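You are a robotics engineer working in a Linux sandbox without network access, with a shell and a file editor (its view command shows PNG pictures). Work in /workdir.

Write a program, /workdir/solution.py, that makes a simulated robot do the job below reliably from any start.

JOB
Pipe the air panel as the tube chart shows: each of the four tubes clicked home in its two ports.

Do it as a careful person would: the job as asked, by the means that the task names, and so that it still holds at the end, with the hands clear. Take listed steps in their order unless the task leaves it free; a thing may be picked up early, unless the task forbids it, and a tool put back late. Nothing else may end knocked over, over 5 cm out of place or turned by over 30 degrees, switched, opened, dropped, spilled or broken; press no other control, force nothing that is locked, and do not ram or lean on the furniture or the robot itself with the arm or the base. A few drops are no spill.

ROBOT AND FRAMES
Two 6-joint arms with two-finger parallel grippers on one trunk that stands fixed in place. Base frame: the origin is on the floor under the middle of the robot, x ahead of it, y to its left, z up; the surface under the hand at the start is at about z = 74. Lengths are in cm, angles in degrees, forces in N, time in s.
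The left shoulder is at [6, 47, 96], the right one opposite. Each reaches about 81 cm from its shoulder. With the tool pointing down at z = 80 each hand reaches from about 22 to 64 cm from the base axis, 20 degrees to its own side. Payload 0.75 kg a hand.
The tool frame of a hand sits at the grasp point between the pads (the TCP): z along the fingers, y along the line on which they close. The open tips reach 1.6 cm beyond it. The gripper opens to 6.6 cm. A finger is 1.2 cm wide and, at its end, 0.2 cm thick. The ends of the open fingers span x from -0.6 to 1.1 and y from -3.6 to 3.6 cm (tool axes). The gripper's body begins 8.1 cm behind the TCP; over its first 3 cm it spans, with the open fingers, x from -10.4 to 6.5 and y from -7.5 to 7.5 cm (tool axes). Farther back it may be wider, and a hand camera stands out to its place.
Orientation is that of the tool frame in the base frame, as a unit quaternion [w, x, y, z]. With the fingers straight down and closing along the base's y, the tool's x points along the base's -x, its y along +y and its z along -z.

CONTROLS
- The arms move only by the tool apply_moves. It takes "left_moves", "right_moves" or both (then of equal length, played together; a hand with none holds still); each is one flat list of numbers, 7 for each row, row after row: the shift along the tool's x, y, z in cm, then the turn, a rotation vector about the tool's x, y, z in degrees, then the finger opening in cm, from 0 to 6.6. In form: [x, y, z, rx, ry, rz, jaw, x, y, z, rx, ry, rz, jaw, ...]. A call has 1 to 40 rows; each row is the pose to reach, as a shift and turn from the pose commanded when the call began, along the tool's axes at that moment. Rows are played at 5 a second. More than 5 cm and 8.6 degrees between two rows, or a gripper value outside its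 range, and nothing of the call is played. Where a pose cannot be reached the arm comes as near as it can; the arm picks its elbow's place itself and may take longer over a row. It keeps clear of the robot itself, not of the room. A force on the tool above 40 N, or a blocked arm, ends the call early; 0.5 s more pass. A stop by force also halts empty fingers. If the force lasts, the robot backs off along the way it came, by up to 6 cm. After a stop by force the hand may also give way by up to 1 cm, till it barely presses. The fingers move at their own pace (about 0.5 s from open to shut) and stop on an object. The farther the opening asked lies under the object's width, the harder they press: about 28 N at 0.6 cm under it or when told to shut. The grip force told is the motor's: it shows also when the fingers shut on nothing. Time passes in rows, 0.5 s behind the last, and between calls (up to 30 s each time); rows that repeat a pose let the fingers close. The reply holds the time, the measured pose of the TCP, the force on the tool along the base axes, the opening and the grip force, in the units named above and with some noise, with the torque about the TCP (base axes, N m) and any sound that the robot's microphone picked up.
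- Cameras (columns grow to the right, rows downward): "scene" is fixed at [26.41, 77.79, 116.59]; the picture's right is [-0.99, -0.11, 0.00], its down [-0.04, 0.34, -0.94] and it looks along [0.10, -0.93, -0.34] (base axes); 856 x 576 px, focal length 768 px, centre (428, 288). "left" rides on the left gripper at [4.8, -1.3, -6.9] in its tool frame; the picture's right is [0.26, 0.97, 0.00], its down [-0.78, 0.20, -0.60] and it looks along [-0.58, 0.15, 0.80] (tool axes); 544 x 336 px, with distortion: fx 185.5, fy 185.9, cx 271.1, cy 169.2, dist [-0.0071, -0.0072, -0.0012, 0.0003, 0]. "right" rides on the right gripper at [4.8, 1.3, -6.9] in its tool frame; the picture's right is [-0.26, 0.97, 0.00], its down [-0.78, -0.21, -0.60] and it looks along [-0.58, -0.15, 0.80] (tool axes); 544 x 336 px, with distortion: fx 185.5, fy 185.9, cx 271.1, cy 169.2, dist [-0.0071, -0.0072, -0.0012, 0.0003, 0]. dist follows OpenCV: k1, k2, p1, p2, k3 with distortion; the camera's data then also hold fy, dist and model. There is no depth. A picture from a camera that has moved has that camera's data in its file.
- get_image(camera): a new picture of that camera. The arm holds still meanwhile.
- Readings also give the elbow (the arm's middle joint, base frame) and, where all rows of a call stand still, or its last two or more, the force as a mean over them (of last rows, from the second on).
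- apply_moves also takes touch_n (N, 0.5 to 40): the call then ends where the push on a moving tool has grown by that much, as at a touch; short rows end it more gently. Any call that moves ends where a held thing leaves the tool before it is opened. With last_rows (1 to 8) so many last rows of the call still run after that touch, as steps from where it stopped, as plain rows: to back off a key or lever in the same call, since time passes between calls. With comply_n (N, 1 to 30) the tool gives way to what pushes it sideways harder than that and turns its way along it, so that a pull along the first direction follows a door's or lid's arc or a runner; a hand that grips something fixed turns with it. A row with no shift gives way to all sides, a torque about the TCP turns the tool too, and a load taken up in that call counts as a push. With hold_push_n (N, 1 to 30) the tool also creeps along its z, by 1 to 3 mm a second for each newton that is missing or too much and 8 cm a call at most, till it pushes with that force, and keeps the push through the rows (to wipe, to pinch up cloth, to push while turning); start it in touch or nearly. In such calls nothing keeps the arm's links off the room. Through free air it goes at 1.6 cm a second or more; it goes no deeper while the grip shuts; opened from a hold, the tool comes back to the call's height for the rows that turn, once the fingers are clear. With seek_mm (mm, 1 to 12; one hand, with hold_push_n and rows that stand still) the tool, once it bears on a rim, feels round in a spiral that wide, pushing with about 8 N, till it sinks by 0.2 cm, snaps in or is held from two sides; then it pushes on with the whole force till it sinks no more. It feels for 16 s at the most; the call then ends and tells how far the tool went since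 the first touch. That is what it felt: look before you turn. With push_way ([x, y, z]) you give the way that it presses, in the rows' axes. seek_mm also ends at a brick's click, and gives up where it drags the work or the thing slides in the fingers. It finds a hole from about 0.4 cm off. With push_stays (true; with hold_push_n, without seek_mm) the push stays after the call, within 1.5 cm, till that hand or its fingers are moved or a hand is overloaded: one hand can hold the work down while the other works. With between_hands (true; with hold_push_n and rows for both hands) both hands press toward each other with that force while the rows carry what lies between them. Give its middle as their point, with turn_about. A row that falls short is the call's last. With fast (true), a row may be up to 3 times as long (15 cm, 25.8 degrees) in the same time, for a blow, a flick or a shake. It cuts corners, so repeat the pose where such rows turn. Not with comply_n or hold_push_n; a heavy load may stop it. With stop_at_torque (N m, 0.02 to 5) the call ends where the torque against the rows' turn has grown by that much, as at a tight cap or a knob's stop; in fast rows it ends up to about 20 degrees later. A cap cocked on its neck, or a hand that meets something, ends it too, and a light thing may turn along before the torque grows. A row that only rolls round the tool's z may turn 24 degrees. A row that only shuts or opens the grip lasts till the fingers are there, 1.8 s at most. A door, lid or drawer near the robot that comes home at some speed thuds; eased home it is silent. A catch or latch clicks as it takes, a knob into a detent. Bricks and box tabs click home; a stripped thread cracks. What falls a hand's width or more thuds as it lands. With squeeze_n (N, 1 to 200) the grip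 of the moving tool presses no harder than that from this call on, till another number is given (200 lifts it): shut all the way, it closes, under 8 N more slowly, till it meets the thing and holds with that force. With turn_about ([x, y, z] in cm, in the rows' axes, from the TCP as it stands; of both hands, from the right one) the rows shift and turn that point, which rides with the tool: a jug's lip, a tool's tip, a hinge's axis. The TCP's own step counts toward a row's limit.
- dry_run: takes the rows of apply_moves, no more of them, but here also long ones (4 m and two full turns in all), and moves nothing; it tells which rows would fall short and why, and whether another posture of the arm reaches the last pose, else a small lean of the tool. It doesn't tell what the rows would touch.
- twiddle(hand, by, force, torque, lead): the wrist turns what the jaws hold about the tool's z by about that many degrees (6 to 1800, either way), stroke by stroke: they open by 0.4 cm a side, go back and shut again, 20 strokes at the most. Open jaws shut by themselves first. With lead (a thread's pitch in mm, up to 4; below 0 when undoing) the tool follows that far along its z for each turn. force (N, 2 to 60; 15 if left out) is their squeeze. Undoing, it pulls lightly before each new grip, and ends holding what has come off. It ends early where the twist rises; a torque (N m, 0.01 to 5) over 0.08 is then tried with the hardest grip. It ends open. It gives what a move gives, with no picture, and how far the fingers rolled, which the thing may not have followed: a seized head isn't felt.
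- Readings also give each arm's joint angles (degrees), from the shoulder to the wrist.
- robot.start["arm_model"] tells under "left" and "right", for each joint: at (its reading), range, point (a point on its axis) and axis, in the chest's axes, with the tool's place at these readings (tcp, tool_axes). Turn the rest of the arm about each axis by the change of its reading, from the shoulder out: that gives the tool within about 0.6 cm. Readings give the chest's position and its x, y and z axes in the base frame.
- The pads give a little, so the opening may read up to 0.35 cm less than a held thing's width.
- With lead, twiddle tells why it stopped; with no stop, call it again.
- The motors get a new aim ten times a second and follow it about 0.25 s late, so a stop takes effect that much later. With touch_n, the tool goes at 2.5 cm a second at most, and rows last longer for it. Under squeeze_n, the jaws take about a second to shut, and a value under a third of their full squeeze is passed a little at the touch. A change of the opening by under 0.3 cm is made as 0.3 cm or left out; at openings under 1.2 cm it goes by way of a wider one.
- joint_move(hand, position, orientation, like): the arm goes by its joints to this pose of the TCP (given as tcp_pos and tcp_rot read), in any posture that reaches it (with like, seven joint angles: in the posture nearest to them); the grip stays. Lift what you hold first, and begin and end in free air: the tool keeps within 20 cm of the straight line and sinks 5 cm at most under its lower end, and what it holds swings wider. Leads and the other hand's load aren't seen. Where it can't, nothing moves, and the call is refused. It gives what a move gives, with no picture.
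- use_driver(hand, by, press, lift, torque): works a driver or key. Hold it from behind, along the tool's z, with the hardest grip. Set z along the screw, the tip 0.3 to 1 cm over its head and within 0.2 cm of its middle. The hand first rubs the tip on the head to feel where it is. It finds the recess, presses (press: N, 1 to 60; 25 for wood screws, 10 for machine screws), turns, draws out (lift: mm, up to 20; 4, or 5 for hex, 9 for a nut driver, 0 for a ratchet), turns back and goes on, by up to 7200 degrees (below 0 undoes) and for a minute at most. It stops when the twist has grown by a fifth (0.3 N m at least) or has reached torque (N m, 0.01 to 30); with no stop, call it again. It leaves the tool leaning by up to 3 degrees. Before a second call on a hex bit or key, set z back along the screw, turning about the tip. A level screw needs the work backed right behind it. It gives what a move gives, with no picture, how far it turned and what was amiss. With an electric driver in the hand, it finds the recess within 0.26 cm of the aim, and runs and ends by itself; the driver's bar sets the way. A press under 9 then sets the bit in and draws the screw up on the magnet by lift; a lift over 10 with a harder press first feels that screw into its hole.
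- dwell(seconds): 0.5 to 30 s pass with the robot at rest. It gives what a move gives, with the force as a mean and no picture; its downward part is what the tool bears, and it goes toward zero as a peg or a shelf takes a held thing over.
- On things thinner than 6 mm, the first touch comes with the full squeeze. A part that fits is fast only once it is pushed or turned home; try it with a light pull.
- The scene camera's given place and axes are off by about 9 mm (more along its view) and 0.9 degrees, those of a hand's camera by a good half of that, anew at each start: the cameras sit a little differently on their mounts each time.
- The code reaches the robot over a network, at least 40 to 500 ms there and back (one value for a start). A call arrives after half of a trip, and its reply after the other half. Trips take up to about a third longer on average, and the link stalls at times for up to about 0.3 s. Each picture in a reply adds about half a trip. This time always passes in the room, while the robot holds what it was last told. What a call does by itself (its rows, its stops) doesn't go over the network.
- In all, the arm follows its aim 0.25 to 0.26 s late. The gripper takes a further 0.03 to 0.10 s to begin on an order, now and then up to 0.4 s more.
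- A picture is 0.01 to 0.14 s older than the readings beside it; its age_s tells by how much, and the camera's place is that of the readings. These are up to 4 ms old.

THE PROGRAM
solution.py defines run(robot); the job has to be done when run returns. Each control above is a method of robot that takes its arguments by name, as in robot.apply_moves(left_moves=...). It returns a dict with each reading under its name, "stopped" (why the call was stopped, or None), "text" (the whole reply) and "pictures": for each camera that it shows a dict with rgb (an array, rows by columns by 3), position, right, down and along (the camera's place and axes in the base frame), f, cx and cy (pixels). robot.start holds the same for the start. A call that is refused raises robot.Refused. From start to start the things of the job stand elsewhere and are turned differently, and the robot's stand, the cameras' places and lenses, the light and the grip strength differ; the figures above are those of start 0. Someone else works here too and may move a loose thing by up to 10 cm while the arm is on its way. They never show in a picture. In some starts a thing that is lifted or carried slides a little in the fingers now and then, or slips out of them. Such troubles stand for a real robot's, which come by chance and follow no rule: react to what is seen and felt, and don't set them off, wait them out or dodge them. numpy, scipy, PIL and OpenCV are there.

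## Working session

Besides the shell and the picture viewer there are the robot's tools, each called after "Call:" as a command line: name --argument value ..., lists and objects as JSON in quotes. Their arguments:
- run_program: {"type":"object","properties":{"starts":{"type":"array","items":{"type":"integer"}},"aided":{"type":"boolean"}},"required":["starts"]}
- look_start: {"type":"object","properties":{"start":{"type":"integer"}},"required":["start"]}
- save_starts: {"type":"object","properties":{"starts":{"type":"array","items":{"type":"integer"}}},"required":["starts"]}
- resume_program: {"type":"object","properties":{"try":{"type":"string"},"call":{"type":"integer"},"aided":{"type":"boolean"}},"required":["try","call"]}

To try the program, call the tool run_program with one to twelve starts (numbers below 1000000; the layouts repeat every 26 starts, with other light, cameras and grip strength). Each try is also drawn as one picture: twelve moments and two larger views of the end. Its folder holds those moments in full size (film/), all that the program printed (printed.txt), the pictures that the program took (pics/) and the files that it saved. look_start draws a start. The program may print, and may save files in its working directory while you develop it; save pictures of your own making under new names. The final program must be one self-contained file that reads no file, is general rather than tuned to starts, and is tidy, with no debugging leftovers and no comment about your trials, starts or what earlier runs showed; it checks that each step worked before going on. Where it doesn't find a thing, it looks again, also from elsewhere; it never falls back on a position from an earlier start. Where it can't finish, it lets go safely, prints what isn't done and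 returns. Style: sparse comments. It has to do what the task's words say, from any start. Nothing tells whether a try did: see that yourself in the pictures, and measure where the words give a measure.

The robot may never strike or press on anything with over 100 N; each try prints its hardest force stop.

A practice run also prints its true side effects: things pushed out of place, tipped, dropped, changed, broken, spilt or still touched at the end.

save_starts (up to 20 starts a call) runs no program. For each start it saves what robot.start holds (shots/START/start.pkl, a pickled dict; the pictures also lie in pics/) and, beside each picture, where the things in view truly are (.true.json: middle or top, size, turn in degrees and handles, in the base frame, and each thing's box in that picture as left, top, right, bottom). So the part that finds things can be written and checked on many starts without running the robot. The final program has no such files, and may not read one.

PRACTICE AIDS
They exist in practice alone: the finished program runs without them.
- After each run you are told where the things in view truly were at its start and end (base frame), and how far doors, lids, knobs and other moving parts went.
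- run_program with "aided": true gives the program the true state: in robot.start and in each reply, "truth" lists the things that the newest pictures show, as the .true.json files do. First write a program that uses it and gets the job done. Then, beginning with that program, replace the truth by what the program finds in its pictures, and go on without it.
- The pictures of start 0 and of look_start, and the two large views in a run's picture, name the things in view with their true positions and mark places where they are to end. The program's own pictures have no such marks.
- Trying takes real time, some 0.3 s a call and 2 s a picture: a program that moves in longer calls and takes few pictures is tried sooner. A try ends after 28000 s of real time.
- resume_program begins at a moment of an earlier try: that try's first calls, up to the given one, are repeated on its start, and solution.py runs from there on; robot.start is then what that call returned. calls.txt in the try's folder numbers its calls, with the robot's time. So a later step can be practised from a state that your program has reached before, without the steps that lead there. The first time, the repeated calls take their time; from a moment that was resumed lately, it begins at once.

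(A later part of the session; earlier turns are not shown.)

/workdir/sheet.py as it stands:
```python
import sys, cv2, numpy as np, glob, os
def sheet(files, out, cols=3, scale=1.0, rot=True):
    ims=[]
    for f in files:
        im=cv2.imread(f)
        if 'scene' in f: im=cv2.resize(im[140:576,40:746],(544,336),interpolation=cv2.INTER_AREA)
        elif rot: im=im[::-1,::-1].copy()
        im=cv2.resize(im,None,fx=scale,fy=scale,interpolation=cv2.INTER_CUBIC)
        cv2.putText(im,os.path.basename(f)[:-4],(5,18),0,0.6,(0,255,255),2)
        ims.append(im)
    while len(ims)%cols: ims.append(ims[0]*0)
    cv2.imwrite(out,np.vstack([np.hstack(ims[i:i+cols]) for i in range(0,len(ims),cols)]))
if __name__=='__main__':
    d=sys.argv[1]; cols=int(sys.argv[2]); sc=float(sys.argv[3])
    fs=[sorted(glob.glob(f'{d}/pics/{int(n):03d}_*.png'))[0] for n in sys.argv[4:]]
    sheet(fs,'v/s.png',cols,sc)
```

Call:
run_program --starts '[312,313,314,315,316,317,318,319,320,321,322,323]'

```text
start 312: the program ran to its end; ended at 818 s after 444 calls; force stops 0; side effects: none; picture: runs/031_start312/film.png
truly, at the start (base frame, cm): blue air tube middle [34.1, -13.1, 74.4]; blue tube plug middle [33.2, 3.2, 74.7], turned 11.0 degrees; blue tube plug middle [35.0, -29.5, 74.7], turned 11.0 degrees; yellow air tube middle [29.2, 4.8, 74.6]; yellow tube plug middle [33.4, 20.6, 74.7], turned -7.0 degrees; yellow tube plug middle [24.8, -11.0, 74.8], turned 78.0 degrees; red air tube middle [38.2, -6.0, 74.4]; red tube plug middle [38.3, 10.4, 74.7], turned 5.0 degrees; red tube plug middle [38.1, -22.4, 74.7], turned 3.0 degrees; green air tube middle [26.5, -5.5, 74.4]; green tube plug middle [27.1, 10.9, 74.7], turned 57.0 degrees; green tube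 plug middle [25.3, -21.9, 74.7], turned 6.0 degrees; magnet ring middle [28.5, -44.5, 74.4], turned -90.0 degrees; stepped seal middle [38.5, -44.5, 74.5], turned -90.0 degrees; cylinder barrel middle [50.0, -44.5, 78.8], turned -90.0 degrees; tube chart middle [72.1, 4.6, 87.3], turned -92.0 degrees
truly, at the end (base frame, cm): blue air tube middle [51.9, 9.1, 88.1]; blue tube plug middle [55.7, 16.0, 80.2], turned 177.0 degrees; blue tube plug middle [47.3, 2.0, 80.2], turned 21.0 degrees; yellow air tube middle [47.3, 11.1, 88.7]; yellow tube plug middle [47.3, 16.0, 80.2], turned -141.0 degrees; yellow tube plug middle [47.3, 6.5, 80.2], turned -43.0 degrees; red air tube middle [51.7, -2.7, 88.7]; red tube plug middle [47.3, -2.5, 80.2], turned -152.0 degrees; red tube plug middle [55.7, -3.0, 80.2], turned -22.0 degrees; green air tube middle [51.7, -11.6, 88.6]; green tube plug middle [47.3, -7.0, 80.2], turned -154.0 degrees; green tube plug middle [55.7, -16.0, 80.2], turned -10.0 degrees; magnet ring middle [28.5, -44.5, 74.4], turned -90.0 degrees; stepped seal middle [38.5, -44.5, 74.5], turned -90.0 degrees; cylinder barrel middle [50.0, -44.5, 78.8], turned -90.0 degrees; service box middle [40.5, 47.5, 75.8], turned -90.0 degrees
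All four tubes are clicked home.

start 313: the program ran to its end; ended at 791 s after 443 calls; force stops 0; side effects: none; picture: runs/031_start313/film.png
truly, at the start (base frame, cm): blue air tube middle [33.6, 8.8, 74.4]; blue tube plug middle [33.6, 25.2, 74.7], turned 6.0 degrees; blue tube plug middle [33.6, -7.6, 74.7], turned 4.0 degrees; yellow air tube middle [35.0, -1.2, 74.7]; yellow tube plug middle [31.6, 14.9, 74.8], turned 98.0 degrees; yellow tube plug middle [37.6, -17.3, 74.7], turned 152.0 degrees; red air tube middle [40.1, 15.6, 74.4]; red tube plug middle [40.8, 32.0, 74.7], turned 3.0 degrees; red tube plug middle [39.4, -0.8, 74.7], turned 1.0 degrees; green air tube middle [29.5, 1.8, 74.4]; green tube plug middle [28.2, 18.1, 74.7], turned 56.0 degrees; green tube plug middle [30.2, -14.6, 74.7], turned 14.0 degrees; stepped seal middle [38.5, -34.5, 74.5], turned -90.0 degrees; magnet ring middle [28.5, -34.5, 74.4], turned -90.0 degrees; cylinder barrel middle [50.0, -34.5, 78.8], turned -90.0 degrees; service box middle [40.5, 57.5, 75.8], turned -90.0 degrees
truly, at the end (base frame, cm): blue air tube middle [51.9, 19.0, 88.2]; blue tube plug middle [55.7, 26.0, 80.2], turned 116.0 degrees; blue tube plug middle [47.3, 12.0, 80.2], turned 25.0 degrees; yellow air tube middle [48.5, 22.0, 88.6]; yellow tube plug middle [47.3, 26.0, 80.2], turned -146.0 degrees; yellow tube plug middle [47.3, 16.5, 80.2], turned 84.0 degrees; red air tube middle [51.7, 7.4, 88.7]; red tube plug middle [47.3, 7.5, 80.2], turned -152.0 degrees; red tube plug middle [55.7, 7.0, 80.2], turned 6.0 degrees; green air tube middle [51.7, -1.6, 88.6]; green tube plug middle [47.3, 3.0, 80.2], turned -155.0 degrees; green tube plug middle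 [55.7, -6.0, 80.2], turned -20.0 degrees; magnet ring middle [28.5, -34.5, 74.4], turned -90.0 degrees; stepped seal middle [38.5, -34.5, 74.5], turned -90.0 degrees; cylinder barrel middle [50.0, -34.5, 78.8], turned -90.0 degrees
All four tubes are clicked home.

start 314: the program ran to its end; ended at 1238 s after 693 calls; force stops 0; side effects: none; picture: runs/031_start314/film.png
truly, at the start (base frame, cm): blue air tube middle [35.4, -17.8, 74.7]; blue tube plug middle [35.2, -1.4, 74.8], turned 87.0 degrees; blue tube plug middle [36.6, -34.1, 74.7], turned 3.0 degrees; yellow air tube middle [33.0, -0.8, 74.4]; yellow tube plug middle [33.8, 15.6, 74.7], turned 3.0 degrees; yellow tube plug middle [31.5, -17.1, 74.7], turned 0.0 degrees; red air tube middle [35.9, -8.2, 74.4]; red tube plug middle [40.0, 7.7, 74.8], turned 168.0 degrees; red tube plug middle [31.3, -23.9, 74.8], turned -15.0 degrees; green air tube middle [52.9, 3.9, 77.0]; green tube plug middle [40.2, -4.9, 75.3], turned -63.0 degrees; green tube plug middle [66.2, 13.0, 74.8], turned 128.0 degrees; cylinder barrel middle [50.0, -49.5, 78.8], turned -90.0 degrees; stepped seal middle [38.5, -49.5, 74.5], turned -90.0 degrees; magnet ring middle [28.5, -49.5, 74.4], turned -90.0 degrees; cylinder base middle [38.7, -63.0, 76.2], turned -90.0 degrees
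truly, at the end (base frame, cm): blue air tube middle [51.8, 4.4, 88.1]; blue tube plug middle [47.3, -3.0, 80.2], turned 154.0 degrees; blue tube plug middle [55.7, 11.0, 80.2], turned 64.0 degrees; yellow air tube middle [46.7, 6.5, 88.6]; yellow tube plug middle [47.3, 1.5, 80.2], turned -67.0 degrees; yellow tube plug middle [47.3, 11.0, 80.2], turned -22.0 degrees; red air tube middle [51.7, -7.6, 88.8]; red tube plug middle [47.3, -7.5, 80.2], turned 151.0 degrees; red tube plug middle [55.7, -8.0, 80.2], turned 73.0 degrees; green air tube middle [51.6, -17.0, 88.7]; green tube plug middle [47.3, -12.0, 80.2], turned 157.0 degrees; green tube plug middle [55.7, -21.0, 80.2], turned 18.0 degrees; magnet ring middle [28.5, -49.5, 74.4], turned -90.0 degrees; service box middle [40.5, 42.5, 75.8], turned -90.0 degrees; stepped seal middle [38.5, -49.5, 74.5], turned -90.0 degrees; cylinder barrel middle [50.0, -49.5, 78.8], turned -90.0 degrees
yellow tube: the fingers missed the plug
yellow tube: the fingers missed the plug
yellow tube: the hand did not settle at the plug
All four tubes are clicked home.

start 315: the program ran to its end; ended at 882 s after 462 calls; force stops 0; side effects: none; picture: runs/031_start315/film.png
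truly, at the start (base frame, cm): blue air tube middle [33.8, 8.7, 74.7]; blue tube plug middle [34.8, 25.0, 74.7], turned -4.0 degrees; blue tube plug middle [32.5, -7.7, 74.8], turned 88.0 degrees; yellow air tube middle [25.2, -1.4, 74.4]; yellow tube plug middle [25.7, 15.0, 74.7], turned 4.0 degrees; red air tube middle [38.5, -11.7, 74.4]; red tube plug middle [39.8, 4.6, 74.7], turned 2.0 degrees; red tube plug middle [37.1, -28.1, 74.7], turned -1.0 degrees; green air tube middle [34.1, -2.2, 74.4]; green tube plug middle [31.8, 14.1, 74.7], turned -173.0 degrees; green tube plug middle [36.5, -18.4, 74.7], turned 11.0 degrees; cylinder barrel middle [50.0, -44.5, 78.8], turned -90.0 degrees; stepped seal middle [38.5, -44.5, 74.5], turned -90.0 degrees; magnet ring middle [28.5, -44.5, 74.4], turned -90.0 degrees; tube chart middle [72.7, -6.8, 87.3], turned -93.0 degrees; service box middle [40.5, 47.5, 75.8], turned -90.0 degrees
truly, at the end (base frame, cm): blue air tube middle [51.8, 9.2, 88.1]; blue tube plug middle [55.7, 16.0, 80.2], turned 178.0 degrees; blue tube plug middle [47.3, 2.0, 80.2], turned 28.0 degrees; yellow air tube middle [47.3, 11.3, 88.7]; yellow tube plug middle [47.3, 6.5, 80.2], turned -70.0 degrees; yellow tube plug middle [47.3, 16.0, 80.2], turned 23.0 degrees; red air tube middle [51.7, -2.7, 88.7]; red tube plug middle [47.3, -2.5, 80.2], turned -154.0 degrees; red tube plug middle [55.7, -3.0, 80.2], turned -22.0 degrees; green air tube middle [51.8, -11.5, 88.6]; green tube plug middle [47.3, -7.0, 80.2], turned -153.0 degrees; green tube plug middle [55.7, -16.0, 80.2], turned 1.0 degrees; magnet ring middle [28.5, -44.5, 74.4], turned -90.0 degrees; stepped seal middle [38.5, -44.5, 74.5], turned -90.0 degrees; cylinder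 barrel middle [50.0, -44.5, 78.8], turned -90.0 degrees; service box middle [40.5, 47.5, 75.8], turned -90.0 degrees
red tube: the plug has slid in the fingers
All four tubes are clicked home.

start 316: the program ran to its end; ended at 1274 s after 602 calls; force stops 0; side effects: none; picture: runs/031_start316/film.png
truly, at the start (base frame, cm): blue air tube middle [31.4, 5.2, 74.4]; blue tube plug middle [29.4, 21.5, 74.7], turned 7.0 degrees; blue tube plug middle [33.2, -11.1, 74.7], turned 4.0 degrees; yellow air tube middle [25.4, 5.6, 74.4]; yellow tube plug middle [24.3, 22.0, 74.7], turned 10.0 degrees; yellow tube plug middle [25.9, -10.8, 74.7], turned 10.0 degrees; red air tube middle [36.4, -7.5, 74.4]; red tube plug middle [37.9, 8.8, 74.7], turned 1.0 degrees; red tube plug middle [34.9, -23.8, 74.7], turned -2.0 degrees; green air tube middle [27.4, -11.6, 74.4]; green tube plug middle [27.7, 4.7, 74.7], turned 8.0 degrees; green tube plug middle [24.6, -27.7, 74.7], turned -11.0 degrees; magnet ring middle [28.5, -44.5, 74.4], turned -90.0 degrees; service box middle [40.5, 47.5, 75.8], turned -90.0 degrees; stepped seal middle [38.5, -44.5, 74.5], turned -90.0 degrees; cylinder barrel middle [50.0, -44.5, 78.8], turned -90.0 degrees
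truly, at the end (base frame, cm): blue air tube middle [51.7, 9.2, 88.1]; blue tube plug middle [55.7, 16.0, 80.2], turned -146.0 degrees; blue tube plug middle [47.3, 2.0, 80.2], turned -6.0 degrees; yellow air tube middle [46.5, 10.9, 88.7]; yellow tube plug middle [47.3, 6.5, 80.2], turned 45.0 degrees; yellow tube plug middle [47.3, 16.0, 80.2], turned 1.0 degrees; red air tube middle [51.7, -2.8, 88.8]; red tube plug middle [47.3, -2.5, 80.2], turned -171.0 degrees; red tube plug middle [55.7, -3.0, 80.2], turned 20.0 degrees; green air tube middle [51.7, -11.8, 88.6]; green tube plug middle [47.3, -7.0, 80.2], turned -179.0 degrees; green tube plug middle [55.7, -16.0, 80.2], turned 1.0 degrees; magnet ring middle [28.5, -44.5, 74.4], turned -90.0 degrees; stepped seal middle [38.5, -44.5, 74.5], turned -90.0 degrees; cylinder barrel middle [50.0, -44.5, 78.8], turned -90.0 degrees; service box middle [40.5, 47.5, 75.8], turned -90.0 degrees
yellow tube: the plug has slid in the fingers
All four tubes are clicked home.

start 317: the program ran to its end; ended at 914 s after 477 calls; force stops 0; side effects: none; picture: runs/031_start317/film.png
truly, at the start (base frame, cm): blue air tube middle [32.3, 0.9, 74.4]; blue tube plug middle [31.4, 17.3, 74.7], turned -180.0 degrees; blue tube plug middle [33.2, -15.5, 74.7], turned 2.0 degrees; yellow air tube middle [29.5, 14.5, 75.1]; yellow tube plug middle [33.5, 30.0, 74.8], turned 174.0 degrees; yellow tube plug middle [21.3, 0.7, 74.7], turned -36.0 degrees; red air tube middle [38.9, 0.3, 74.4]; red tube plug middle [39.4, 16.7, 74.7], turned 4.0 degrees; red tube plug middle [38.3, -16.1, 74.7], turned 2.0 degrees; green air tube middle [28.9, 10.3, 74.4]; green tube plug middle [28.6, 26.7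, 74.7], turned 53.0 degrees; green tube plug middle [28.6, -6.1, 74.7], turned 11.0 degrees; stepped seal middle [38.5, -34.5, 74.5], turned -90.0 degrees; magnet ring middle [28.5, -34.5, 74.4], turned -90.0 degrees; cylinder barrel middle [50.0, -34.5, 78.8], turned -90.0 degrees; service box middle [40.5, 57.5, 75.8], turned -90.0 degrees
truly, at the end (base frame, cm): blue air tube middle [51.7, 19.2, 88.1]; blue tube plug middle [55.7, 26.0, 80.2], turned -162.0 degrees; blue tube plug middle [47.3, 12.0, 80.2], turned -22.0 degrees; yellow air tube middle [47.4, 21.3, 88.7]; yellow tube plug middle [47.3, 26.0, 80.2], turned -152.0 degrees; yellow tube plug middle [47.3, 16.5, 80.2], turned -45.0 degrees; red air tube middle [51.6, 7.1, 88.8]; red tube plug middle [55.7, 7.0, 80.2], turned 50.0 degrees; red tube plug middle [47.3, 7.5, 80.2], turned 23.0 degrees; green air tube middle [51.8, -1.8, 88.6]; green tube plug middle [47.3, 3.0, 80.2], turned 158.0 degrees; green tube plug middle [55.7, -6.0, 80.2], turned -69.0 degrees; magnet ring middle [28.5, -34.5, 74.4], turned -90.0 degrees; stepped seal middle [38.5, -34.5, 74.5], turned -90.0 degrees; cylinder barrel middle [50.0, -34.5, 78.8], turned -90.0 degrees
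yellow tube: the plug cannot be taken this way
All four tubes are clicked home.

start 318: the program ran to its end; ended at 800 s after 424 calls; force stops 0; side effects: none; picture: runs/031_start318/film.png
truly, at the start (base frame, cm): blue air tube middle [36.7, 0.7, 74.4]; blue tube plug middle [36.7, 17.1, 74.7], turned -2.0 degrees; blue tube plug middle [35.5, -15.6, 74.7], turned -7.0 degrees; yellow air tube middle [31.9, 16.7, 74.4]; yellow tube plug middle [30.7, 33.1, 74.7], turned 6.0 degrees; yellow tube plug middle [32.5, 0.3, 74.7], turned 7.0 degrees; red air tube middle [45.7, -0.2, 74.4]; red tube plug middle [45.7, 16.2, 74.7], turned 6.0 degrees; red tube plug middle [45.6, -16.6, 74.7], turned 3.0 degrees; green air tube middle [38.3, 16.0, 74.6]; green tube plug middle [41.1, 32.1, 74.8], turned -7.0 degrees; green tube plug middle [34.7, 0.0, 74.7], turned 165.0 degrees; service box middle [45.5, 57.5, 75.8], turned -90.0 degrees; magnet ring middle [33.5, -34.5, 74.4], turned -90.0 degrees; stepped seal middle [43.5, -34.5, 74.5], turned -90.0 degrees; cylinder barrel middle [55.0, -34.5, 78.8], turned -90.0 degrees
truly, at the end (base frame, cm): blue air tube middle [56.8, 19.1, 88.2]; blue tube plug middle [60.7, 26.0, 80.2], turned 127.0 degrees; blue tube plug middle [52.3, 12.0, 80.2], turned 42.0 degrees; yellow air tube middle [52.2, 21.5, 88.7]; yellow tube plug middle [52.3, 16.5, 80.2], turned -68.0 degrees; yellow tube plug middle [52.3, 26.0, 80.2], turned 34.0 degrees; red air tube middle [56.7, 7.1, 88.8]; red tube plug middle [60.7, 7.0, 80.2], turned 72.0 degrees; red tube plug middle [52.3, 7.5, 80.2], turned 26.0 degrees; green air tube middle [57.0, -1.4, 88.6]; green tube plug middle [52.3, 3.0, 80.2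], turned 150.0 degrees; green tube plug middle [60.7, -6.0, 80.2], turned 23.0 degrees; magnet ring middle [33.5, -34.5, 74.4], turned -90.0 degrees; stepped seal middle [43.5, -34.5, 74.5], turned -90.0 degrees; cylinder barrel middle [55.0, -34.5, 78.8], turned -90.0 degrees
All four tubes are clicked home.

start 319: the program ran to its end; ended at 930 s after 482 calls; force stops 0; side effects: none; picture: runs/031_start319/film.png
truly, at the start (base frame, cm): blue air tube middle [39.1, -11.2, 74.6]; blue tube plug middle [31.3, 2.9, 74.8], turned -133.0 degrees; blue tube plug middle [43.9, -26.8, 74.8], turned 16.0 degrees; yellow air tube middle [26.6, -11.4, 74.4]; yellow tube plug middle [24.2, 4.8, 74.7], turned 15.0 degrees; yellow tube plug middle [28.4, -27.7, 74.7], turned 15.0 degrees; red air tube middle [37.6, 4.1, 74.4]; red tube plug middle [36.9, 20.4, 74.7], turned 14.0 degrees; red tube plug middle [38.3, -12.3, 74.7], turned 2.0 degrees; green air tube middle [30.4, 0.7, 74.4]; green tube plug middle [29.8, 17.1, 74.7], turned 140.0 degrees; green tube plug middle [30.5, -15.7, 74.7], turned 10.0 degrees; magnet ring middle [28.5, -44.5, 74.4], turned -90.0 degrees; stepped seal middle [38.5, -44.5, 74.5], turned -90.0 degrees; cylinder barrel middle [50.0, -44.5, 78.8], turned -90.0 degrees
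truly, at the end (base frame, cm): blue air tube middle [52.0, 9.3, 88.1]; blue tube plug middle [47.3, 2.0, 80.2], turned 141.0 degrees; blue tube plug middle [55.7, 16.0, 80.2], turned 42.0 degrees; yellow air tube middle [47.2, 11.5, 88.7]; yellow tube plug middle [47.3, 16.0, 80.2], turned -91.0 degrees; yellow tube plug middle [47.3, 6.5, 80.2], turned 22.0 degrees; red air tube middle [51.7, -2.6, 88.8]; red tube plug middle [47.3, -2.5, 80.2], turned 163.0 degrees; red tube plug middle [55.7, -3.0, 80.2], turned 87.0 degrees; green air tube middle [51.9, -11.5, 88.6]; green tube plug middle [47.3, -7.0, 80.2], turned -164.0 degrees; green tube plug middle [55.7, -16.0, 80.2], turned 3.0 degrees; magnet ring middle [28.5, -44.5, 74.4], turned -90.0 degrees; stepped seal middle [38.5, -44.5, 74.5], turned -90.0 degrees; cylinder barrel middle [50.0, -44.5, 78.8], turned -90.0 degrees; service box middle [40.5, 47.5, 75.8], turned -90.0 degrees
All four tubes are clicked home.

start 320: the program ran to its end; ended at 969 s after 561 calls; force stops 0; side effects: none; picture: runs/031_start320/film.png
truly, at the start (base frame, cm): blue air tube middle [34.8, 16.6, 74.4]; blue tube plug middle [34.0, 33.0, 74.7], turned 16.0 degrees; blue tube plug middle [35.4, 0.3, 74.7], turned 16.0 degrees; yellow air tube middle [27.0, 17.6, 74.4]; yellow tube plug middle [28.7, 34.0, 74.7], turned 1.0 degrees; yellow tube plug middle [24.8, 1.4, 74.7], turned -10.0 degrees; red air tube middle [40.0, 9.2, 76.2]; red tube plug middle [36.0, 21.7, 74.7], turned -7.0 degrees; red tube plug middle [51.7, 8.8, 76.8], turned -84.0 degrees; green air tube middle [38.7, 1.0, 74.9]; green tube plug middle [28.0, 8.7, 74.9], turned -95.0 degrees; green tube plug middle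 [38.2, -13.2, 74.8], turned -20.0 degrees; stepped seal middle [38.5, -34.5, 74.5], turned -90.0 degrees; magnet ring middle [28.5, -34.5, 74.4], turned -90.0 degrees; cylinder barrel middle [50.0, -34.5, 78.8], turned -90.0 degrees; service box middle [40.5, 57.5, 75.8], turned -90.0 degrees
truly, at the end (base frame, cm): blue air tube middle [51.4, 19.1, 88.1]; blue tube plug middle [47.3, 12.0, 80.2], turned -137.0 degrees; blue tube plug middle [55.7, 26.0, 80.2], turned -132.0 degrees; yellow air tube middle [47.3, 21.2, 88.7]; yellow tube plug middle [47.3, 26.0, 80.2], turned -135.0 degrees; yellow tube plug middle [47.3, 16.5, 80.2], turned -39.0 degrees; red air tube middle [51.5, 6.6, 88.6]; red tube plug middle [55.7, 7.0, 80.2], turned 14.0 degrees; red tube plug middle [47.3, 7.5, 80.2], turned 135.0 degrees; green air tube middle [52.0, -1.4, 88.5]; green tube plug middle [55.7, -6.0, 80.2], turned -179.0 degrees; green tube plug middle [47.3, 3.0, 80.2], turned 27.0 degrees; magnet ring middle [28.5, -34.5, 74.4], turned -90.0 degrees; stepped seal middle [38.5, -34.5, 74.5], turned -90.0 degrees; cylinder barrel middle [50.0, -34.5, 78.8], turned -90.0 degrees
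red tube: the plug does not stand in the port
All four tubes are clicked home.

start 321: the program ran to its end; ended at 722 s after 424 calls; force stops 0; side effects: none; picture: runs/031_start321/film.png
truly, at the start (base frame, cm): blue air tube middle [33.8, -16.7, 74.4]; blue tube plug middle [34.9, -0.3, 74.7], turned 4.0 degrees; blue tube plug middle [32.6, -33.0, 74.7], turned 4.0 degrees; yellow air tube middle [31.0, 0.7, 74.4]; yellow tube plug middle [29.4, 17.1, 74.7], turned 12.0 degrees; yellow tube plug middle [32.0, -15.7, 74.7], turned 12.0 degrees; red air tube middle [38.9, -0.6, 74.4]; red tube plug middle [37.6, 15.8, 74.7], turned 10.0 degrees; red tube plug middle [40.1, -16.9, 74.7], turned 8.0 degrees; green air tube middle [27.7, -14.4, 74.4]; green tube plug middle [28.0, 2.0, 74.7], turned 52.0 degrees; green tube plug middle [26.9, -30.8, 74.7], turned 9.0 degrees; cylinder barrel middle [50.0, -49.5, 78.8], turned -90.0 degrees; stepped seal middle [38.5, -49.5, 74.5], turned -90.0 degrees; magnet ring middle [28.5, -49.5, 74.4], turned -90.0 degrees; tube chart middle [73.7, -13.5, 87.3], turned -93.0 degrees
truly, at the end (base frame, cm): blue air tube middle [51.9, 4.1, 88.1]; blue tube plug middle [55.7, 11.0, 80.2], turned -180.0 degrees; blue tube plug middle [47.3, -3.0, 80.2], turned 23.0 degrees; yellow air tube middle [47.3, 6.4, 88.7]; yellow tube plug middle [47.3, 1.5, 80.2], turned -89.0 degrees; yellow tube plug middle [47.3, 11.0, 80.2], turned 36.0 degrees; red air tube middle [51.6, -7.6, 88.8]; red tube plug middle [47.3, -7.5, 80.2], turned 156.0 degrees; red tube plug middle [55.7, -8.0, 80.2], turned 101.0 degrees; green air tube middle [51.4, -15.9, 88.6]; green tube plug middle [55.7, -21.0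, 80.2], turned -133.0 degrees; green tube plug middle [47.3, -12.0, 80.2], turned 76.0 degrees; magnet ring middle [28.5, -49.5, 74.4], turned -90.0 degrees; service box middle [40.5, 42.5, 75.8], turned -90.0 degrees; stepped seal middle [38.5, -49.5, 74.5], turned -90.0 degrees; cylinder barrel middle [50.0, -49.5, 78.8], turned -90.0 degrees
All four tubes are clicked home.

start 322: the program ran to its end; ended at 949 s after 446 calls; force stops 0; side effects: none; picture: runs/031_start322/film.png
truly, at the start (base frame, cm): blue air tube middle [33.6, -19.0, 74.4]; blue tube plug middle [33.9, -2.6, 74.7], turned 6.0 degrees; blue tube plug middle [33.1, -35.4, 74.7], turned 7.0 degrees; yellow air tube middle [24.0, -14.5, 74.4]; yellow tube plug middle [24.4, 1.9, 74.7], turned 5.0 degrees; yellow tube plug middle [22.9, -30.9, 74.7], turned 5.0 degrees; red air tube middle [39.6, -12.0, 74.4]; red tube plug middle [39.4, 4.5, 74.7], turned 7.0 degrees; red tube plug middle [39.8, -28.4, 74.7], turned 4.0 degrees; green air tube middle [30.4, -3.8, 74.4]; green tube plug middle [32.2, 12.5, 74.7], turned 46.0 degrees; green tube plug middle [28.0, -20.1, 74.7], turned 3.0 degrees; cylinder barrel middle [50.0, -54.5, 78.8], turned -90.0 degrees; stepped seal middle [38.5, -54.5, 74.5], turned -90.0 degrees; magnet ring middle [28.5, -54.5, 74.4], turned -90.0 degrees; tube chart middle [72.7, -5.6, 87.3], turned -93.0 degrees
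truly, at the end (base frame, cm): blue air tube middle [51.8, -0.8, 88.1]; blue tube plug middle [55.7, 6.0, 80.2], turned -157.0 degrees; blue tube plug middle [47.3, -8.0, 80.2], turned 27.0 degrees; yellow air tube middle [47.6, 1.1, 88.7]; yellow tube plug middle [47.3, 6.0, 80.2], turned -137.0 degrees; yellow tube plug middle [47.3, -3.5, 80.2], turned -44.0 degrees; red air tube middle [51.9, -12.4, 88.7]; red tube plug middle [47.3, -12.5, 80.2], turned -150.0 degrees; red tube plug middle [55.7, -13.0, 80.2], turned -8.0 degrees; green air tube middle [51.8, -20.8, 88.6]; green tube plug middle [55.7, -26.0, 80.2], turned -150.0 degrees; green tube plug middle [47.3, -17.0, 80.2], turned 68.0 degrees; service box middle [40.5, 37.5, 75.8], turned -90.0 degrees; magnet ring middle [28.5, -54.5, 74.4], turned -90.0 degrees; stepped seal middle [38.5, -54.5, 74.5], turned -90.0 degrees; cylinder barrel middle [50.0, -54.5, 78.8], turned -90.0 degrees
All four tubes are clicked home.

start 323: the program ran to its end; ended at 1302 s after 616 calls; force stops 0; side effects: none; picture: runs/031_start323/film.png
truly, at the start (base frame, cm): blue air tube middle [41.6, 7.3, 76.9]; blue tube plug middle [38.5, 21.2, 74.7], turned -10.0 degrees; blue tube plug middle [53.1, 0.0, 75.8], turned -118.0 degrees; yellow air tube middle [28.3, 2.0, 74.7]; yellow tube plug middle [23.7, 17.3, 74.7], turned 4.0 degrees; yellow tube plug middle [38.3, -10.4, 74.8], turned -134.0 degrees; red air tube middle [35.1, 1.0, 74.4]; red tube plug middle [35.2, 17.4, 74.7], turned -5.0 degrees; red tube plug middle [35.8, -15.3, 74.7], turned 4.0 degrees; green air tube middle [27.3, -6.1, 74.4]; green tube plug middle [30.1, 10.1, 74.7], turned 144.0 degrees; green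 tube plug middle [24.0, -22.2, 74.7], turned 60.0 degrees; service box middle [40.5, 47.5, 75.8], turned -90.0 degrees; tube chart middle [75.0, -1.1, 87.3], turned -90.0 degrees; magnet ring middle [28.5, -44.5, 74.4], turned -90.0 degrees
truly, at the end (base frame, cm): blue air tube middle [51.8, 9.4, 88.2]; blue tube plug middle [47.3, 2.0, 80.2], turned -124.0 degrees; blue tube plug middle [55.7, 16.0, 80.2], turned -11.0 degrees; yellow air tube middle [48.1, 9.1, 88.0]; yellow tube plug middle [47.3, 16.0, 80.2], turned -104.0 degrees; yellow tube plug middle [47.3, 6.5, 80.2], turned -102.0 degrees; red air tube middle [51.8, -2.7, 88.8]; red tube plug middle [55.7, -2.9, 80.2], turned 133.0 degrees; red tube plug middle [47.3, -2.5, 80.2], turned 23.0 degrees; green air tube middle [51.4, -11.5, 88.5]; green tube plug middle [55.7, -16.0, 80.2], turned 11.0 degrees; green tube plug middle [47.3, -7.0, 80.2], turned 5.0 degrees; magnet ring middle [28.5, -44.5, 74.4], turned -90.0 degrees; stepped seal middle [38.5, -44.5, 74.5], turned -90.0 degrees; cylinder barrel middle [50.0, -44.5, 78.8], turned -90.0 degrees; service box middle [40.5, 47.5, 75.8], turned -90.0 degrees
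green tube: the plug has slid in the fingers
All four tubes are clicked home.
```

View /workdir/runs/031_start323/film.png

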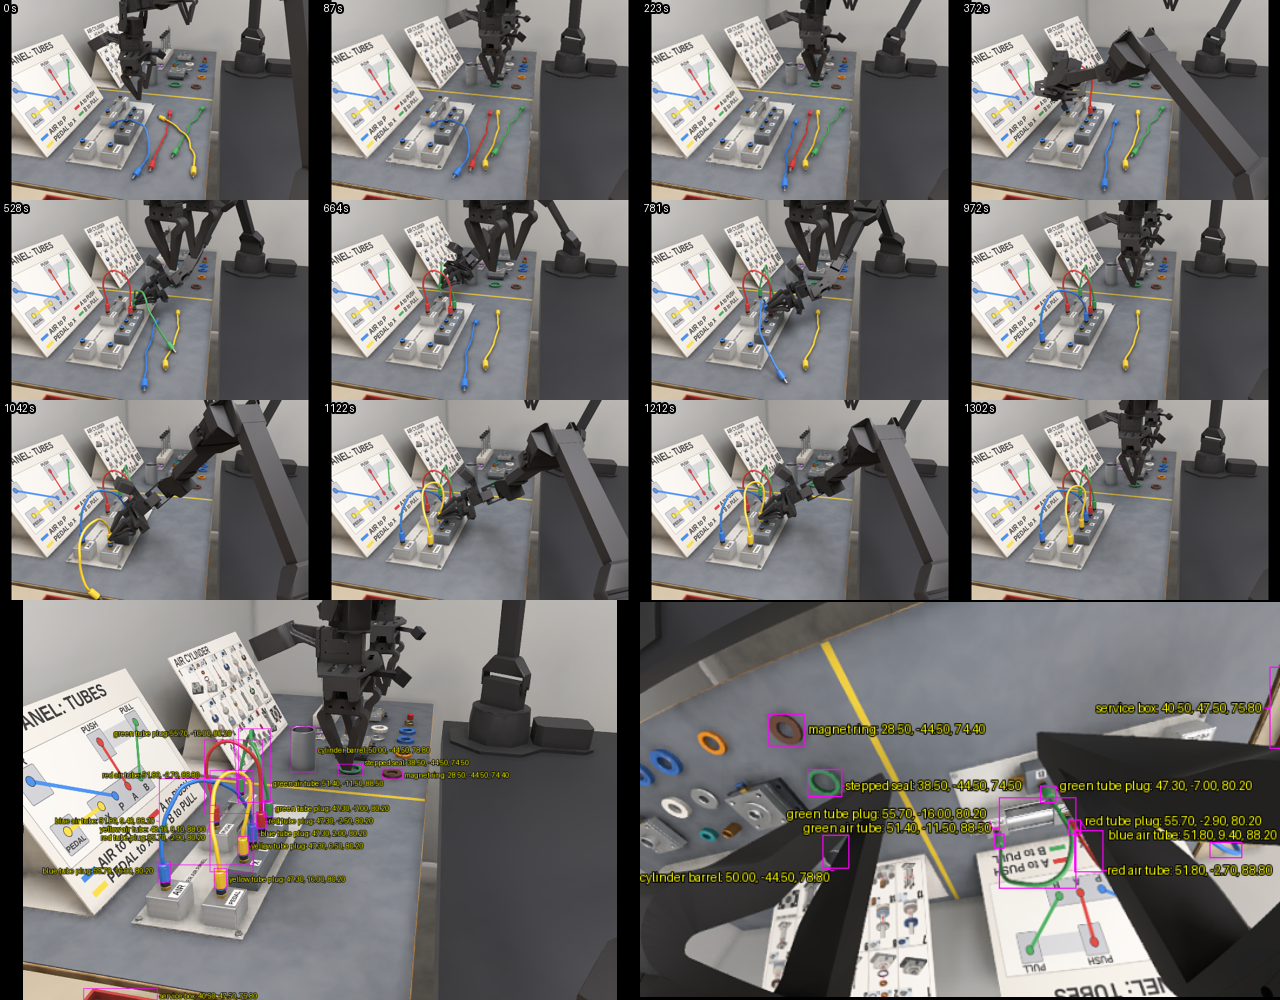

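```bash
cd /workdir; for s in 314 320 323; do echo "--- $s"; grep -E '====|!!!!|seat ' runs/031_start$s/notes.txt | cut -c1-170; done; grep -c 'seat ' runs/031_*/notes.txt; grep -h '!!!!' runs/031_*/notes.txt | sed 's/.*!!!!//' | sort | uniq -c
```

```text
--- 314
 17 p6  27s ==== pipe right green [40.70 -4.87 75.72] 52 [0.51 0.22 -0.83] None -4.79 0
 48 p14  85s ==== pipe right blue [36.25 -33.65 74.76] 65 [0.00 0.00 -1.00] None 9.04 0
 79 p22 148s ==== pipe right red [39.82 6.58 74.76] 52 [0.00 0.00 -1.00] A 2.38 0
136 p38 258s ==== pipe right red [35.75 -23.74 75.20] 52 [0.39 0.02 -0.92] PUSH 3.99 0
187 p52 353s ==== pipe right blue [28.50 -24.37 74.76] 52 [0.00 0.00 -1.00] P 2.41 0
249 p66 484s ==== pipe left blue [32.83 9.34 76.56] 60 [0.54 -0.22 -0.81] AIR 1.52 0
306 p82 593s ==== pipe right green [30.50 12.49 74.76] 52 [0.00 0.00 -1.00] B 2.55 0
361 p96 703s ==== pipe right green [31.08 -24.81 74.97] 52 [0.27 -0.02 -0.96] PULL 3.67 0
413 p110 801s ==== pipe left yellow [31.38 -16.67 74.76] 52 [0.00 0.00 -1.00] PEDAL 3.66 0
475 p127 918s ==== pipe left yellow [35.26 26.26 75.50] 68 [0.28 0.49 -0.83] X 3.25 0
485 p129 937s !!!! trouble the fingers missed the plug
519 p141 976s ==== pipe left yellow [35.34 27.40 75.04] 58 [0.19 -0.04 -0.98] None 17.39 5.50
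529 p143 996s !!!! trouble the fingers missed the plug
587 p164 1068s ==== pipe left yellow [35.72 27.73 75.05] 58 [0.37 0.16 -0.92] None 20.00 5.50
613 p170 1106s ==== pipe left yellow [32.01 25.68 74.76] 76 [-0.21 0.15 -0.97] X 7.57 0
627 p175 1136s !!!! trouble the hand did not settle at the plug
645 p181 1152s ==== pipe left yellow [31.46 24.90 75.30] 68 [0.44 0.01 -0.90] X 4.66 0
693 p195 1237s   seat AIR 0
--- 320
  1 p0   0s ==== pipe left green [28.38 8.97 74.76] 65 [0.00 0.00 -1.00] None -3.57 0
 47 p14  74s ==== pipe left red [35.61 21.69 74.76] 52 [0.00 0.00 -1.00] None -0.29 0
 78 p22 143s ==== pipe left red [40.42 25.45 74.76] 68 [0.00 0.00 -1.00] A 3.79 0
129 p36 232s ==== pipe right red [37.28 -8.71 74.99] 60 [0.23 0.05 -0.97] PUSH 3.35 0
161 p46 285s !!!! trouble the plug does not stand in the port
164 p46 290s !!!! trouble withdraw the hand got caught
181 p52 303s ==== pipe right red [39.07 -10.45 76.21] 52 [-0.13 0.76 -0.64] PUSH 7.58 0
240 p67 406s ==== pipe left green [31.73 17.27 74.76] 52 [0.00 0.00 -1.00] B 3.28 0
305 p83 530s ==== pipe right green [35.08 -13.51 75.29] 52 [0.32 0.08 -0.94] PULL 1.53 0
358 p97 618s ==== pipe right blue [37.58 -16.19 74.76] 60 [0.00 0.00 -1.00] P 4.24 0
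411 p109 717s   seat PUSH 0
412 p109 717s ==== pipe left blue [40.34 26.06 75.50] 52 [0.47 -0.13 -0.88] AIR 3.94 0
463 p123 803s ==== pipe left yellow [28.34 33.41 74.76] 52 [0.00 0.00 -1.00] PEDAL 2.64 0
511 p137 888s   seat PUSH 0
512 p137 888s ==== pipe left yellow [41.34 7.46 75.79] 76 [0.62 0.07 -0.78] X 5.12 0
--- 323
  2 p0   0s ==== pipe right yellow [37.96 -10.00 74.76] 52 [0.00 0.00 -1.00] None 7.36 0
 42 p11  93s ==== pipe left blue [38.34 20.30 74.76] 52 [0.00 0.00 -1.00] None -4.54 0
 74 p19 165s ==== pipe left blue [38.78 -6.70 74.76] 52 [0.00 0.00 -1.00] None -2.75 0
105 p27 228s ==== pipe right red [36.07 -14.54 74.76] 60 [0.00 0.00 -1.00] A 5.14 0
156 p41 339s ==== pipe left red [36.81 15.76 75.49] 52 [0.41 -0.14 -0.90] PUSH 5.66 0
211 p55 445s ==== pipe right green [24.58 -21.71 74.76] 60 [-0.25 0.05 -0.97] B 4.31 0
265 p69 566s ==== pipe right green [31.58 6.84 75.79] 60 [0.57 -0.19 -0.80] PULL 3.23 0
277 p72 590s !!!! trouble the plug has slid in the fingers
301 p79 621s ==== pipe right green [27.33 -10.28 75.43] 60 [0.36 0.25 -0.90] PULL 1.49 0
354 p93 736s ==== pipe right blue [39.75 -6.80 74.76] 76 [0.26 -0.01 -0.97] P 4.98 0
417 p111 874s ==== pipe left blue [38.34 21.83 75.02] 60 [0.26 -0.07 -0.96] AIR 3.68 0
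467 p125 972s ==== pipe left yellow [33.27 -15.60 74.76] 52 [0.00 0.00 -1.00] PEDAL 2.01 0
520 p139 1082s ==== pipe left yellow [46.11 30.69 75.04] 76 [0.36 0.17 -0.92] X 4.87 0
616 p161 1300s   seat PUSH 0
runs/031_start312/notes.txt:2
runs/031_start313/notes.txt:0
runs/031_start314/notes.txt:1
runs/031_start315/notes.txt:0
runs/031_start316/notes.txt:0
runs/031_start317/notes.txt:1
runs/031_start318/notes.txt:0
runs/031_start319/notes.txt:1
runs/031_start320/notes.txt:2
runs/031_start321/notes.txt:2
runs/031_start322/notes.txt:1
runs/031_start323/notes.txt:1
      2  trouble the fingers missed the plug
      1  trouble the hand did not settle at the plug
      1  trouble the plug cannot be taken this way
      1  trouble the plug does not stand in the port
      3  trouble the plug has slid in the fingers
      1  trouble withdraw the hand got caught
```

```bash
cd /workdir && awk '$1>=129 && $1<=181' runs/031_start320/notes.txt | cut -c1-200
```

```text
129 p36 232s ==== pipe right red [37.28 -8.71 74.99] 60 [0.23 0.05 -0.97] PUSH 3.35 0
129 p36 232s   path [0.27] 9
131 p36 236s   path [0.30 0.42] 10
134 p37 239s   look right 39 [-0.08 -0.02 0.06]
134 p37 239s   plug [37.08 -8.65 75.15] [-0.93 -0.28 -0.23] 0.82 off [-1.68 -0.08 3.20] [-1.20 0.19 3.53]
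136 p38 242s   look right 0 [0.00 0.00 0.00]
136 p38 242s   plug [37.09 -8.64 75.19] [-0.93 -0.27 -0.23] 0.76 off [0.24 -0.25 0.13] [-0.46 -0.04 0.02]
138 p38 246s   down [-0.36 -0.11 0.55]
139 p38 248s   down [-0.03 0.15 -0.00] [-3.50 -4.20 0.20]
140 p38 249s   grip 1.38
142 p39 251s   look right 0 [0.00 0.00 0.00]
142 p39 251s   held [0.30 -0.01 1.40] 44.37 [69] free [0.30 -0.01 1.40] 44.68 0.77 1.35
142 p39 251s insert PUSH 60
142 p39 251s   path [0.96 0.96 0.99 0.99 1.02 1.05] 32
145 p40 259s   look right 180 [0.18 -0.27 -0.05]
146 p41 259s   held [0.29 -0.00 1.42] 42.23 [55, 26] free [0.31 0.01 1.38] 39.38 0.59 1.35
146 p41 259s   tip [0.29 -0.28 2.41] tilt 1.76
148 p42 262s   look right 195 [-0.00 -0.06 0.01]
149 p43 262s   held [0.29 0.01 1.43] 40.79 [54, 25] free [0.29 0.01 1.45] 39.92 0.61 1.35
149 p43 262s   tip [0.27 0.22 0.92] tilt 1.91
149 p43 262s   spot 0.00 0.00
150 p43 265s     at [0.13 0.01 0.43]
151 p43 266s     at [0.03 -0.07 0.36]
152 p43 269s    peck [0.05 0.15 -0.11] [1.60 -0.10 6.30]
153 p43 272s     in [-0.01 -0.09 -0.74] [2.10 2.80 4.70] 0
154 p43 274s     in [-0.00 -0.08 -0.75] [-0.40 -1.10 6.00] 0
155 p43 277s     in [-0.10 -0.25 -0.73] [12.30 14.80 -0.50] 1
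156 p44 277s   look right 163 [-0.02 0.02 0.02]
157 p45 277s   held [0.22 0.00 1.47] 37.88 [53, 25] free [0.20 0.00 1.49] 41.32 0.59 1.35
157 p45 277s   in [0.01 -0.06 -0.69] 3.56
161 p46 285s   look right 61 [-0.09 -0.12 -0.15]
161 p46 285s   stands [0.00 0.00 0.00] [-0.00 -0.00 -1.00] 0.00
161 p46 285s !!!! trouble the plug does not stand in the port
163 p46 289s     ['stops so far: 1', 'stopped in row 8 (right hand): the arm was blocked (hand on something outside); the commanded pose is now the measured one']
164 p46 290s     ['stops so far: 1']
164 p46 290s !!!! trouble withdraw the hand got caught
164 p46 290s   path [0.98 0.98 0.98 0.98 1.55 1.58] 15
166 p46 294s     ['stops so far: 1']
167 p46 295s     ['stops so far: 1']
168 p46 296s restate ['stops so far: 1'] [0.03 -0.03 -0.73]
168 p46 296s   path [0.27 0.27] 9
170 p46 298s     ['stops so far: 1']
172 p48 298s   look left 116 [0.02 0.01 0.03]
173 p49 298s   look right 107 [-0.18 0.28 -0.08]
173 p49 298s   path [0.18 0.18] 6
175 p49 301s     ['stops so far: 1']
175 p49 301s   path [0.24 0.24] 8
177 p49 303s     ['stops so far: 1']
179 p51 303s   look left 196 [-0.01 -0.04 0.05]
180 p52 303s   look right 203 [-0.02 -0.02 -0.01]
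180 p52 303s found red ([39.07 -10.45 76.21] [0.11 -0.63 -0.77] 1.71)
180 p52 303s found green ([31.94 17.55 74.76] [0.33 0.94 0.00] 2.34) ([29.25 -12.48 74.76] [0.38 -0.93 -0.00] 2.07)
180 p52 303s found blue ([38.74 15.09 74.76] [-0.07 1.00 0.00] 3.40) ([37.58 -15.98 74.76] [-0.24 -0.97 -0.00] 2.79)
180 p52 303s found yellow ([28.40 33.44 74.76] [0.20 0.98 0.00] 1.83) ([24.32 2.66 74.76] [-0.10 -0.99 -0.00] 1.35)
180 p52 303s prio {'red': 0, 'green': 35, 'blue': 35, 'yellow': 35} {'red': 3, 'green': 38, 'blue': 35, 'yellow': 35} {}
181 p52 303s ==== pipe right red [39.07 -10.45 76.21] 52 [-0.13 0.76 -0.64] PUSH 7.58 0
181 p52 303s   path [0.33] 11
```

```bash
cd /workdir && awk '$1>=520' runs/031_start323/notes.txt | cut -c1-170 | grep -v '    at'; cat ps.py
```

```text
520 p139 1082s ==== pipe left yellow [46.11 30.69 75.04] 76 [0.36 0.17 -0.92] X 4.87 0
520 p139 1082s   path [0.30] 10
522 p139 1089s   path [0.42 0.48] 14
525 p140 1093s   look left 0 [0.00 0.00 0.00]
525 p140 1093s   plug [46.03 30.67 75.02] [-0.88 -0.21 -0.42] 0.87 off [-0.76 0.12 3.57] [-8.98 -6.00 24.89]
527 p141 1098s   look left 25 [0.00 0.00 0.00]
527 p141 1098s   plug [46.04 30.64 75.02] [-0.87 -0.25 -0.43] 0.91 off [-0.13 -0.07 0.09] [-0.69 -0.89 2.06]
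528 p141 1102s   down [-0.39 -0.04 0.33]
529 p141 1104s   down [0.13 -0.02 -0.01] [-1.80 0.40 1.50]
530 p141 1106s   grip 1.33
532 p142 1109s   look left 32 [0.07 0.02 0.03]
532 p142 1109s   held [0.51 0.00 0.85] 70.64 [51] free [0.51 0.00 0.85] 70.71 0.63 1.33
532 p142 1109s insert X 20
532 p142 1109s   path [6.84 6.85 6.88 6.90 6.90 6.91] 27
535 p143 1116s   look left 101 [-0.13 0.12 -0.30]
536 p144 1116s   held [0.48 -0.00 0.83] 67.97 [40, 16] free [0.47 0.00 0.86] 75.09 0.55 1.33
536 p144 1116s   tip [-0.04 0.46 2.43] tilt 2.62
538 p145 1120s   look left 141 [-0.00 0.01 0.02]
539 p146 1120s   held [0.47 -0.00 0.85] 66.96 [41, 15] free [0.52 -0.02 0.76] 67.81 0.52 1.33
539 p146 1120s   tip [0.28 0.21 0.81] tilt 1.91
539 p146 1120s   spot 0.00 0.00
544 p146 1135s    peck [-0.03 -0.02 -0.08] [-2.70 5.40 4.90]
545 p146 1138s     in [-0.04 -0.01 -0.08] [-0.30 -0.40 6.80] 0
546 p146 1141s     in [-0.10 -0.01 -0.09] [2.70 -3.60 1.70] 1
547 p146 1144s     in [-0.08 -0.04 -0.09] [-4.60 4.50 6.40] 2
548 p146 1147s     in [-0.06 0.01 -0.09] [1.50 -3.60 1.20] 3
549 p146 1150s     in [-0.06 -0.01 -0.10] [-4.80 5.80 8.40] 4
550 p146 1153s     in [-0.03 -0.04 -0.10] [-2.60 2.60 9.80] 5
552 p147 1156s   look left 129 [-0.02 -0.01 0.03]
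553 p148 1156s   held [0.44 0.01 0.85] 65.61 [41, 15] free [0.48 -0.01 0.76] 63.93 0.53 1.33
553 p148 1156s   tip [0.15 -0.25 0.85] tilt 2.60
553 p148 1156s   spot 0.00 0.00
555 p148 1163s    peck [-0.04 0.06 -0.03] [-1.30 2.20 4.50]
556 p148 1166s     in [-0.04 0.06 -0.04] [0.30 -3.70 9.20] 0
557 p148 1170s     in [-0.12 0.07 -0.04] [3.10 -3.90 1.10] 1
558 p148 1172s     in [-0.12 0.05 -0.05] [-2.20 0.00 5.40] 2
559 p148 1176s     in [-0.12 0.07 -0.05] [0.50 -3.60 1.60] 3
560 p148 1179s     in [-0.06 0.02 -0.06] [-4.40 4.10 9.50] 4
561 p148 1182s     in [-0.07 0.02 -0.05] [0.10 -2.50 10.60] 5
563 p149 1185s   look left 129 [0.01 0.03 -0.04]
564 p150 1185s   held [0.41 0.01 0.83] 63.68 [39, 17] free [0.47 0.01 0.79] 65.14 0.49 1.36
564 p150 1185s   tip [-0.05 0.15 0.43] tilt 5.29
566 p151 1189s   look left 141 [-0.02 -0.02 0.03]
567 p152 1189s   held [0.42 0.02 0.84] 62.47 [45, 15] free [0.45 0.01 0.81] 63.81 0.55 1.36
567 p152 1189s   tip [0.20 0.02 1.21] tilt 1.57
567 p152 1189s   spot 0.00 0.00
570 p152 1198s    peck [0.03 -0.02 -0.03] [-2.40 2.80 5.50]
571 p152 1201s     in [0.03 -0.04 -0.02] [-0.30 0.90 8.40] 0
572 p152 1205s     in [-0.03 -0.02 -0.03] [1.90 -3.50 1.00] 1
573 p152 1208s     in [-0.02 -0.03 -0.04] [-3.30 3.80 7.60] 2
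575 p153 1210s   look left 133 [0.00 -0.01 0.02]
576 p154 1210s   held [0.40 0.02 0.85] 61.64 [49, 16] free [0.43 0.02 0.83] 62.96 0.57 1.36
576 p154 1210s   tip [0.08 -0.04 0.71] tilt 2.03
576 p154 1210s   spot 0.00 0.00
580 p154 1222s    peck [0.05 -0.09 -0.00] [-2.10 2.80 4.60]
581 p154 1225s     in [0.04 -0.10 -0.00] [-1.40 -0.10 8.40] 0
582 p154 1229s     in [-0.23 -0.08 -0.16] [1.20 -2.50 -0.30] 1
583 p154 1232s     in [-0.24 -0.15 -0.26] [2.50 -2.00 4.70] 0
584 p154 1234s     in [-0.24 -0.12 -0.36] [-1.00 2.40 6.90] 0
585 p154 1237s     in [-0.23 -0.13 -0.41] [-2.10 4.20 6.90] 0
586 p154 1240s     in [-0.22 -0.12 -0.43] [0.50 -1.00 7.50] 1
587 p154 1243s     in [-0.22 -0.13 -0.45] [-3.20 3.90 8.00] 2
588 p154 1246s     in [-0.24 -0.11 -0.44] [3.20 -4.70 3.00] 3
589 p154 1250s     in [-0.22 -0.12 -0.45] [-1.80 1.80 8.40] 4
590 p154 1253s     in [-0.23 -0.12 -0.47] [1.20 -1.30 9.90] 5
591 p154 1256s     in [-0.20 -0.09 -0.59] [-0.80 -1.00 8.40] 0
592 p154 1259s     in [-0.20 -0.10 -0.59] [-0.60 1.30 7.50] 0
593 p155 1259s   look left 154 [0.00 0.05 -0.03]
594 p156 1259s   held [0.38 0.03 0.86] 60.43 [52, 16] free [0.43 0.02 0.82] 62.07 0.68 1.36
594 p156 1259s   in [-0.13 -0.02 -0.60] 3.79
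598 p157 1267s   look left 97 [-0.00 -0.05 0.03]
598 p157 1267s   stands [-0.12 -0.05 0.80] [0.07 0.03 -1.00] 0.64
598 p157 1267s   heel [-0.15 0.08 0.01]
599 p157 1270s   heel [0.14 -0.07 -0.03]
600 p157 1273s   heel [-0.03 -0.01 0.04]
603 p157 1281s   press 10 [-0.09 0.01 0.39] [2.80 -4.10 6.20] 0.55
604 p157 1284s     ['heard: snap']
604 p157 1284s   press 17 [0.10 0.14 -0.29] [0.90 -0.50 15.40] 0.55
607 p158 1288s   look left 139 [-0.03 -0.02 -0.01]
607 p158 1288s   stands [0.01 0.06 0.05] [0.05 -0.00 -1.00] 0.56
608 p158 1291s   path [0.54 0.54 0.81 0.81 0.87 0.87] 18
611 p158 1297s   path [0.27 0.27] 9
615 p160 1300s   look left 70 [0.04 -0.07 0.12]
616 p161 1300s   look right 64 [0.01 0.02 0.04]
616 p161 1300s   seat PUSH 0
616 p161 1300s prio {} {} {}
# ps.py run cols scale p-numbers...  (p numbers as in notes)
import sys,glob
from sheet import sheet
d='runs/'+sys.argv[1]
F=sorted((f for f in glob.glob(f'{d}/pics/*.png') if not f.split('/')[-1].startswith('000_')),key=lambda f:int(f.split('/')[-1].split('_')[0]))
sheet([F[int(n)-1] for n in sys.argv[4:]],'v/s.png',int(sys.argv[2]),float(sys.argv[3]))
```

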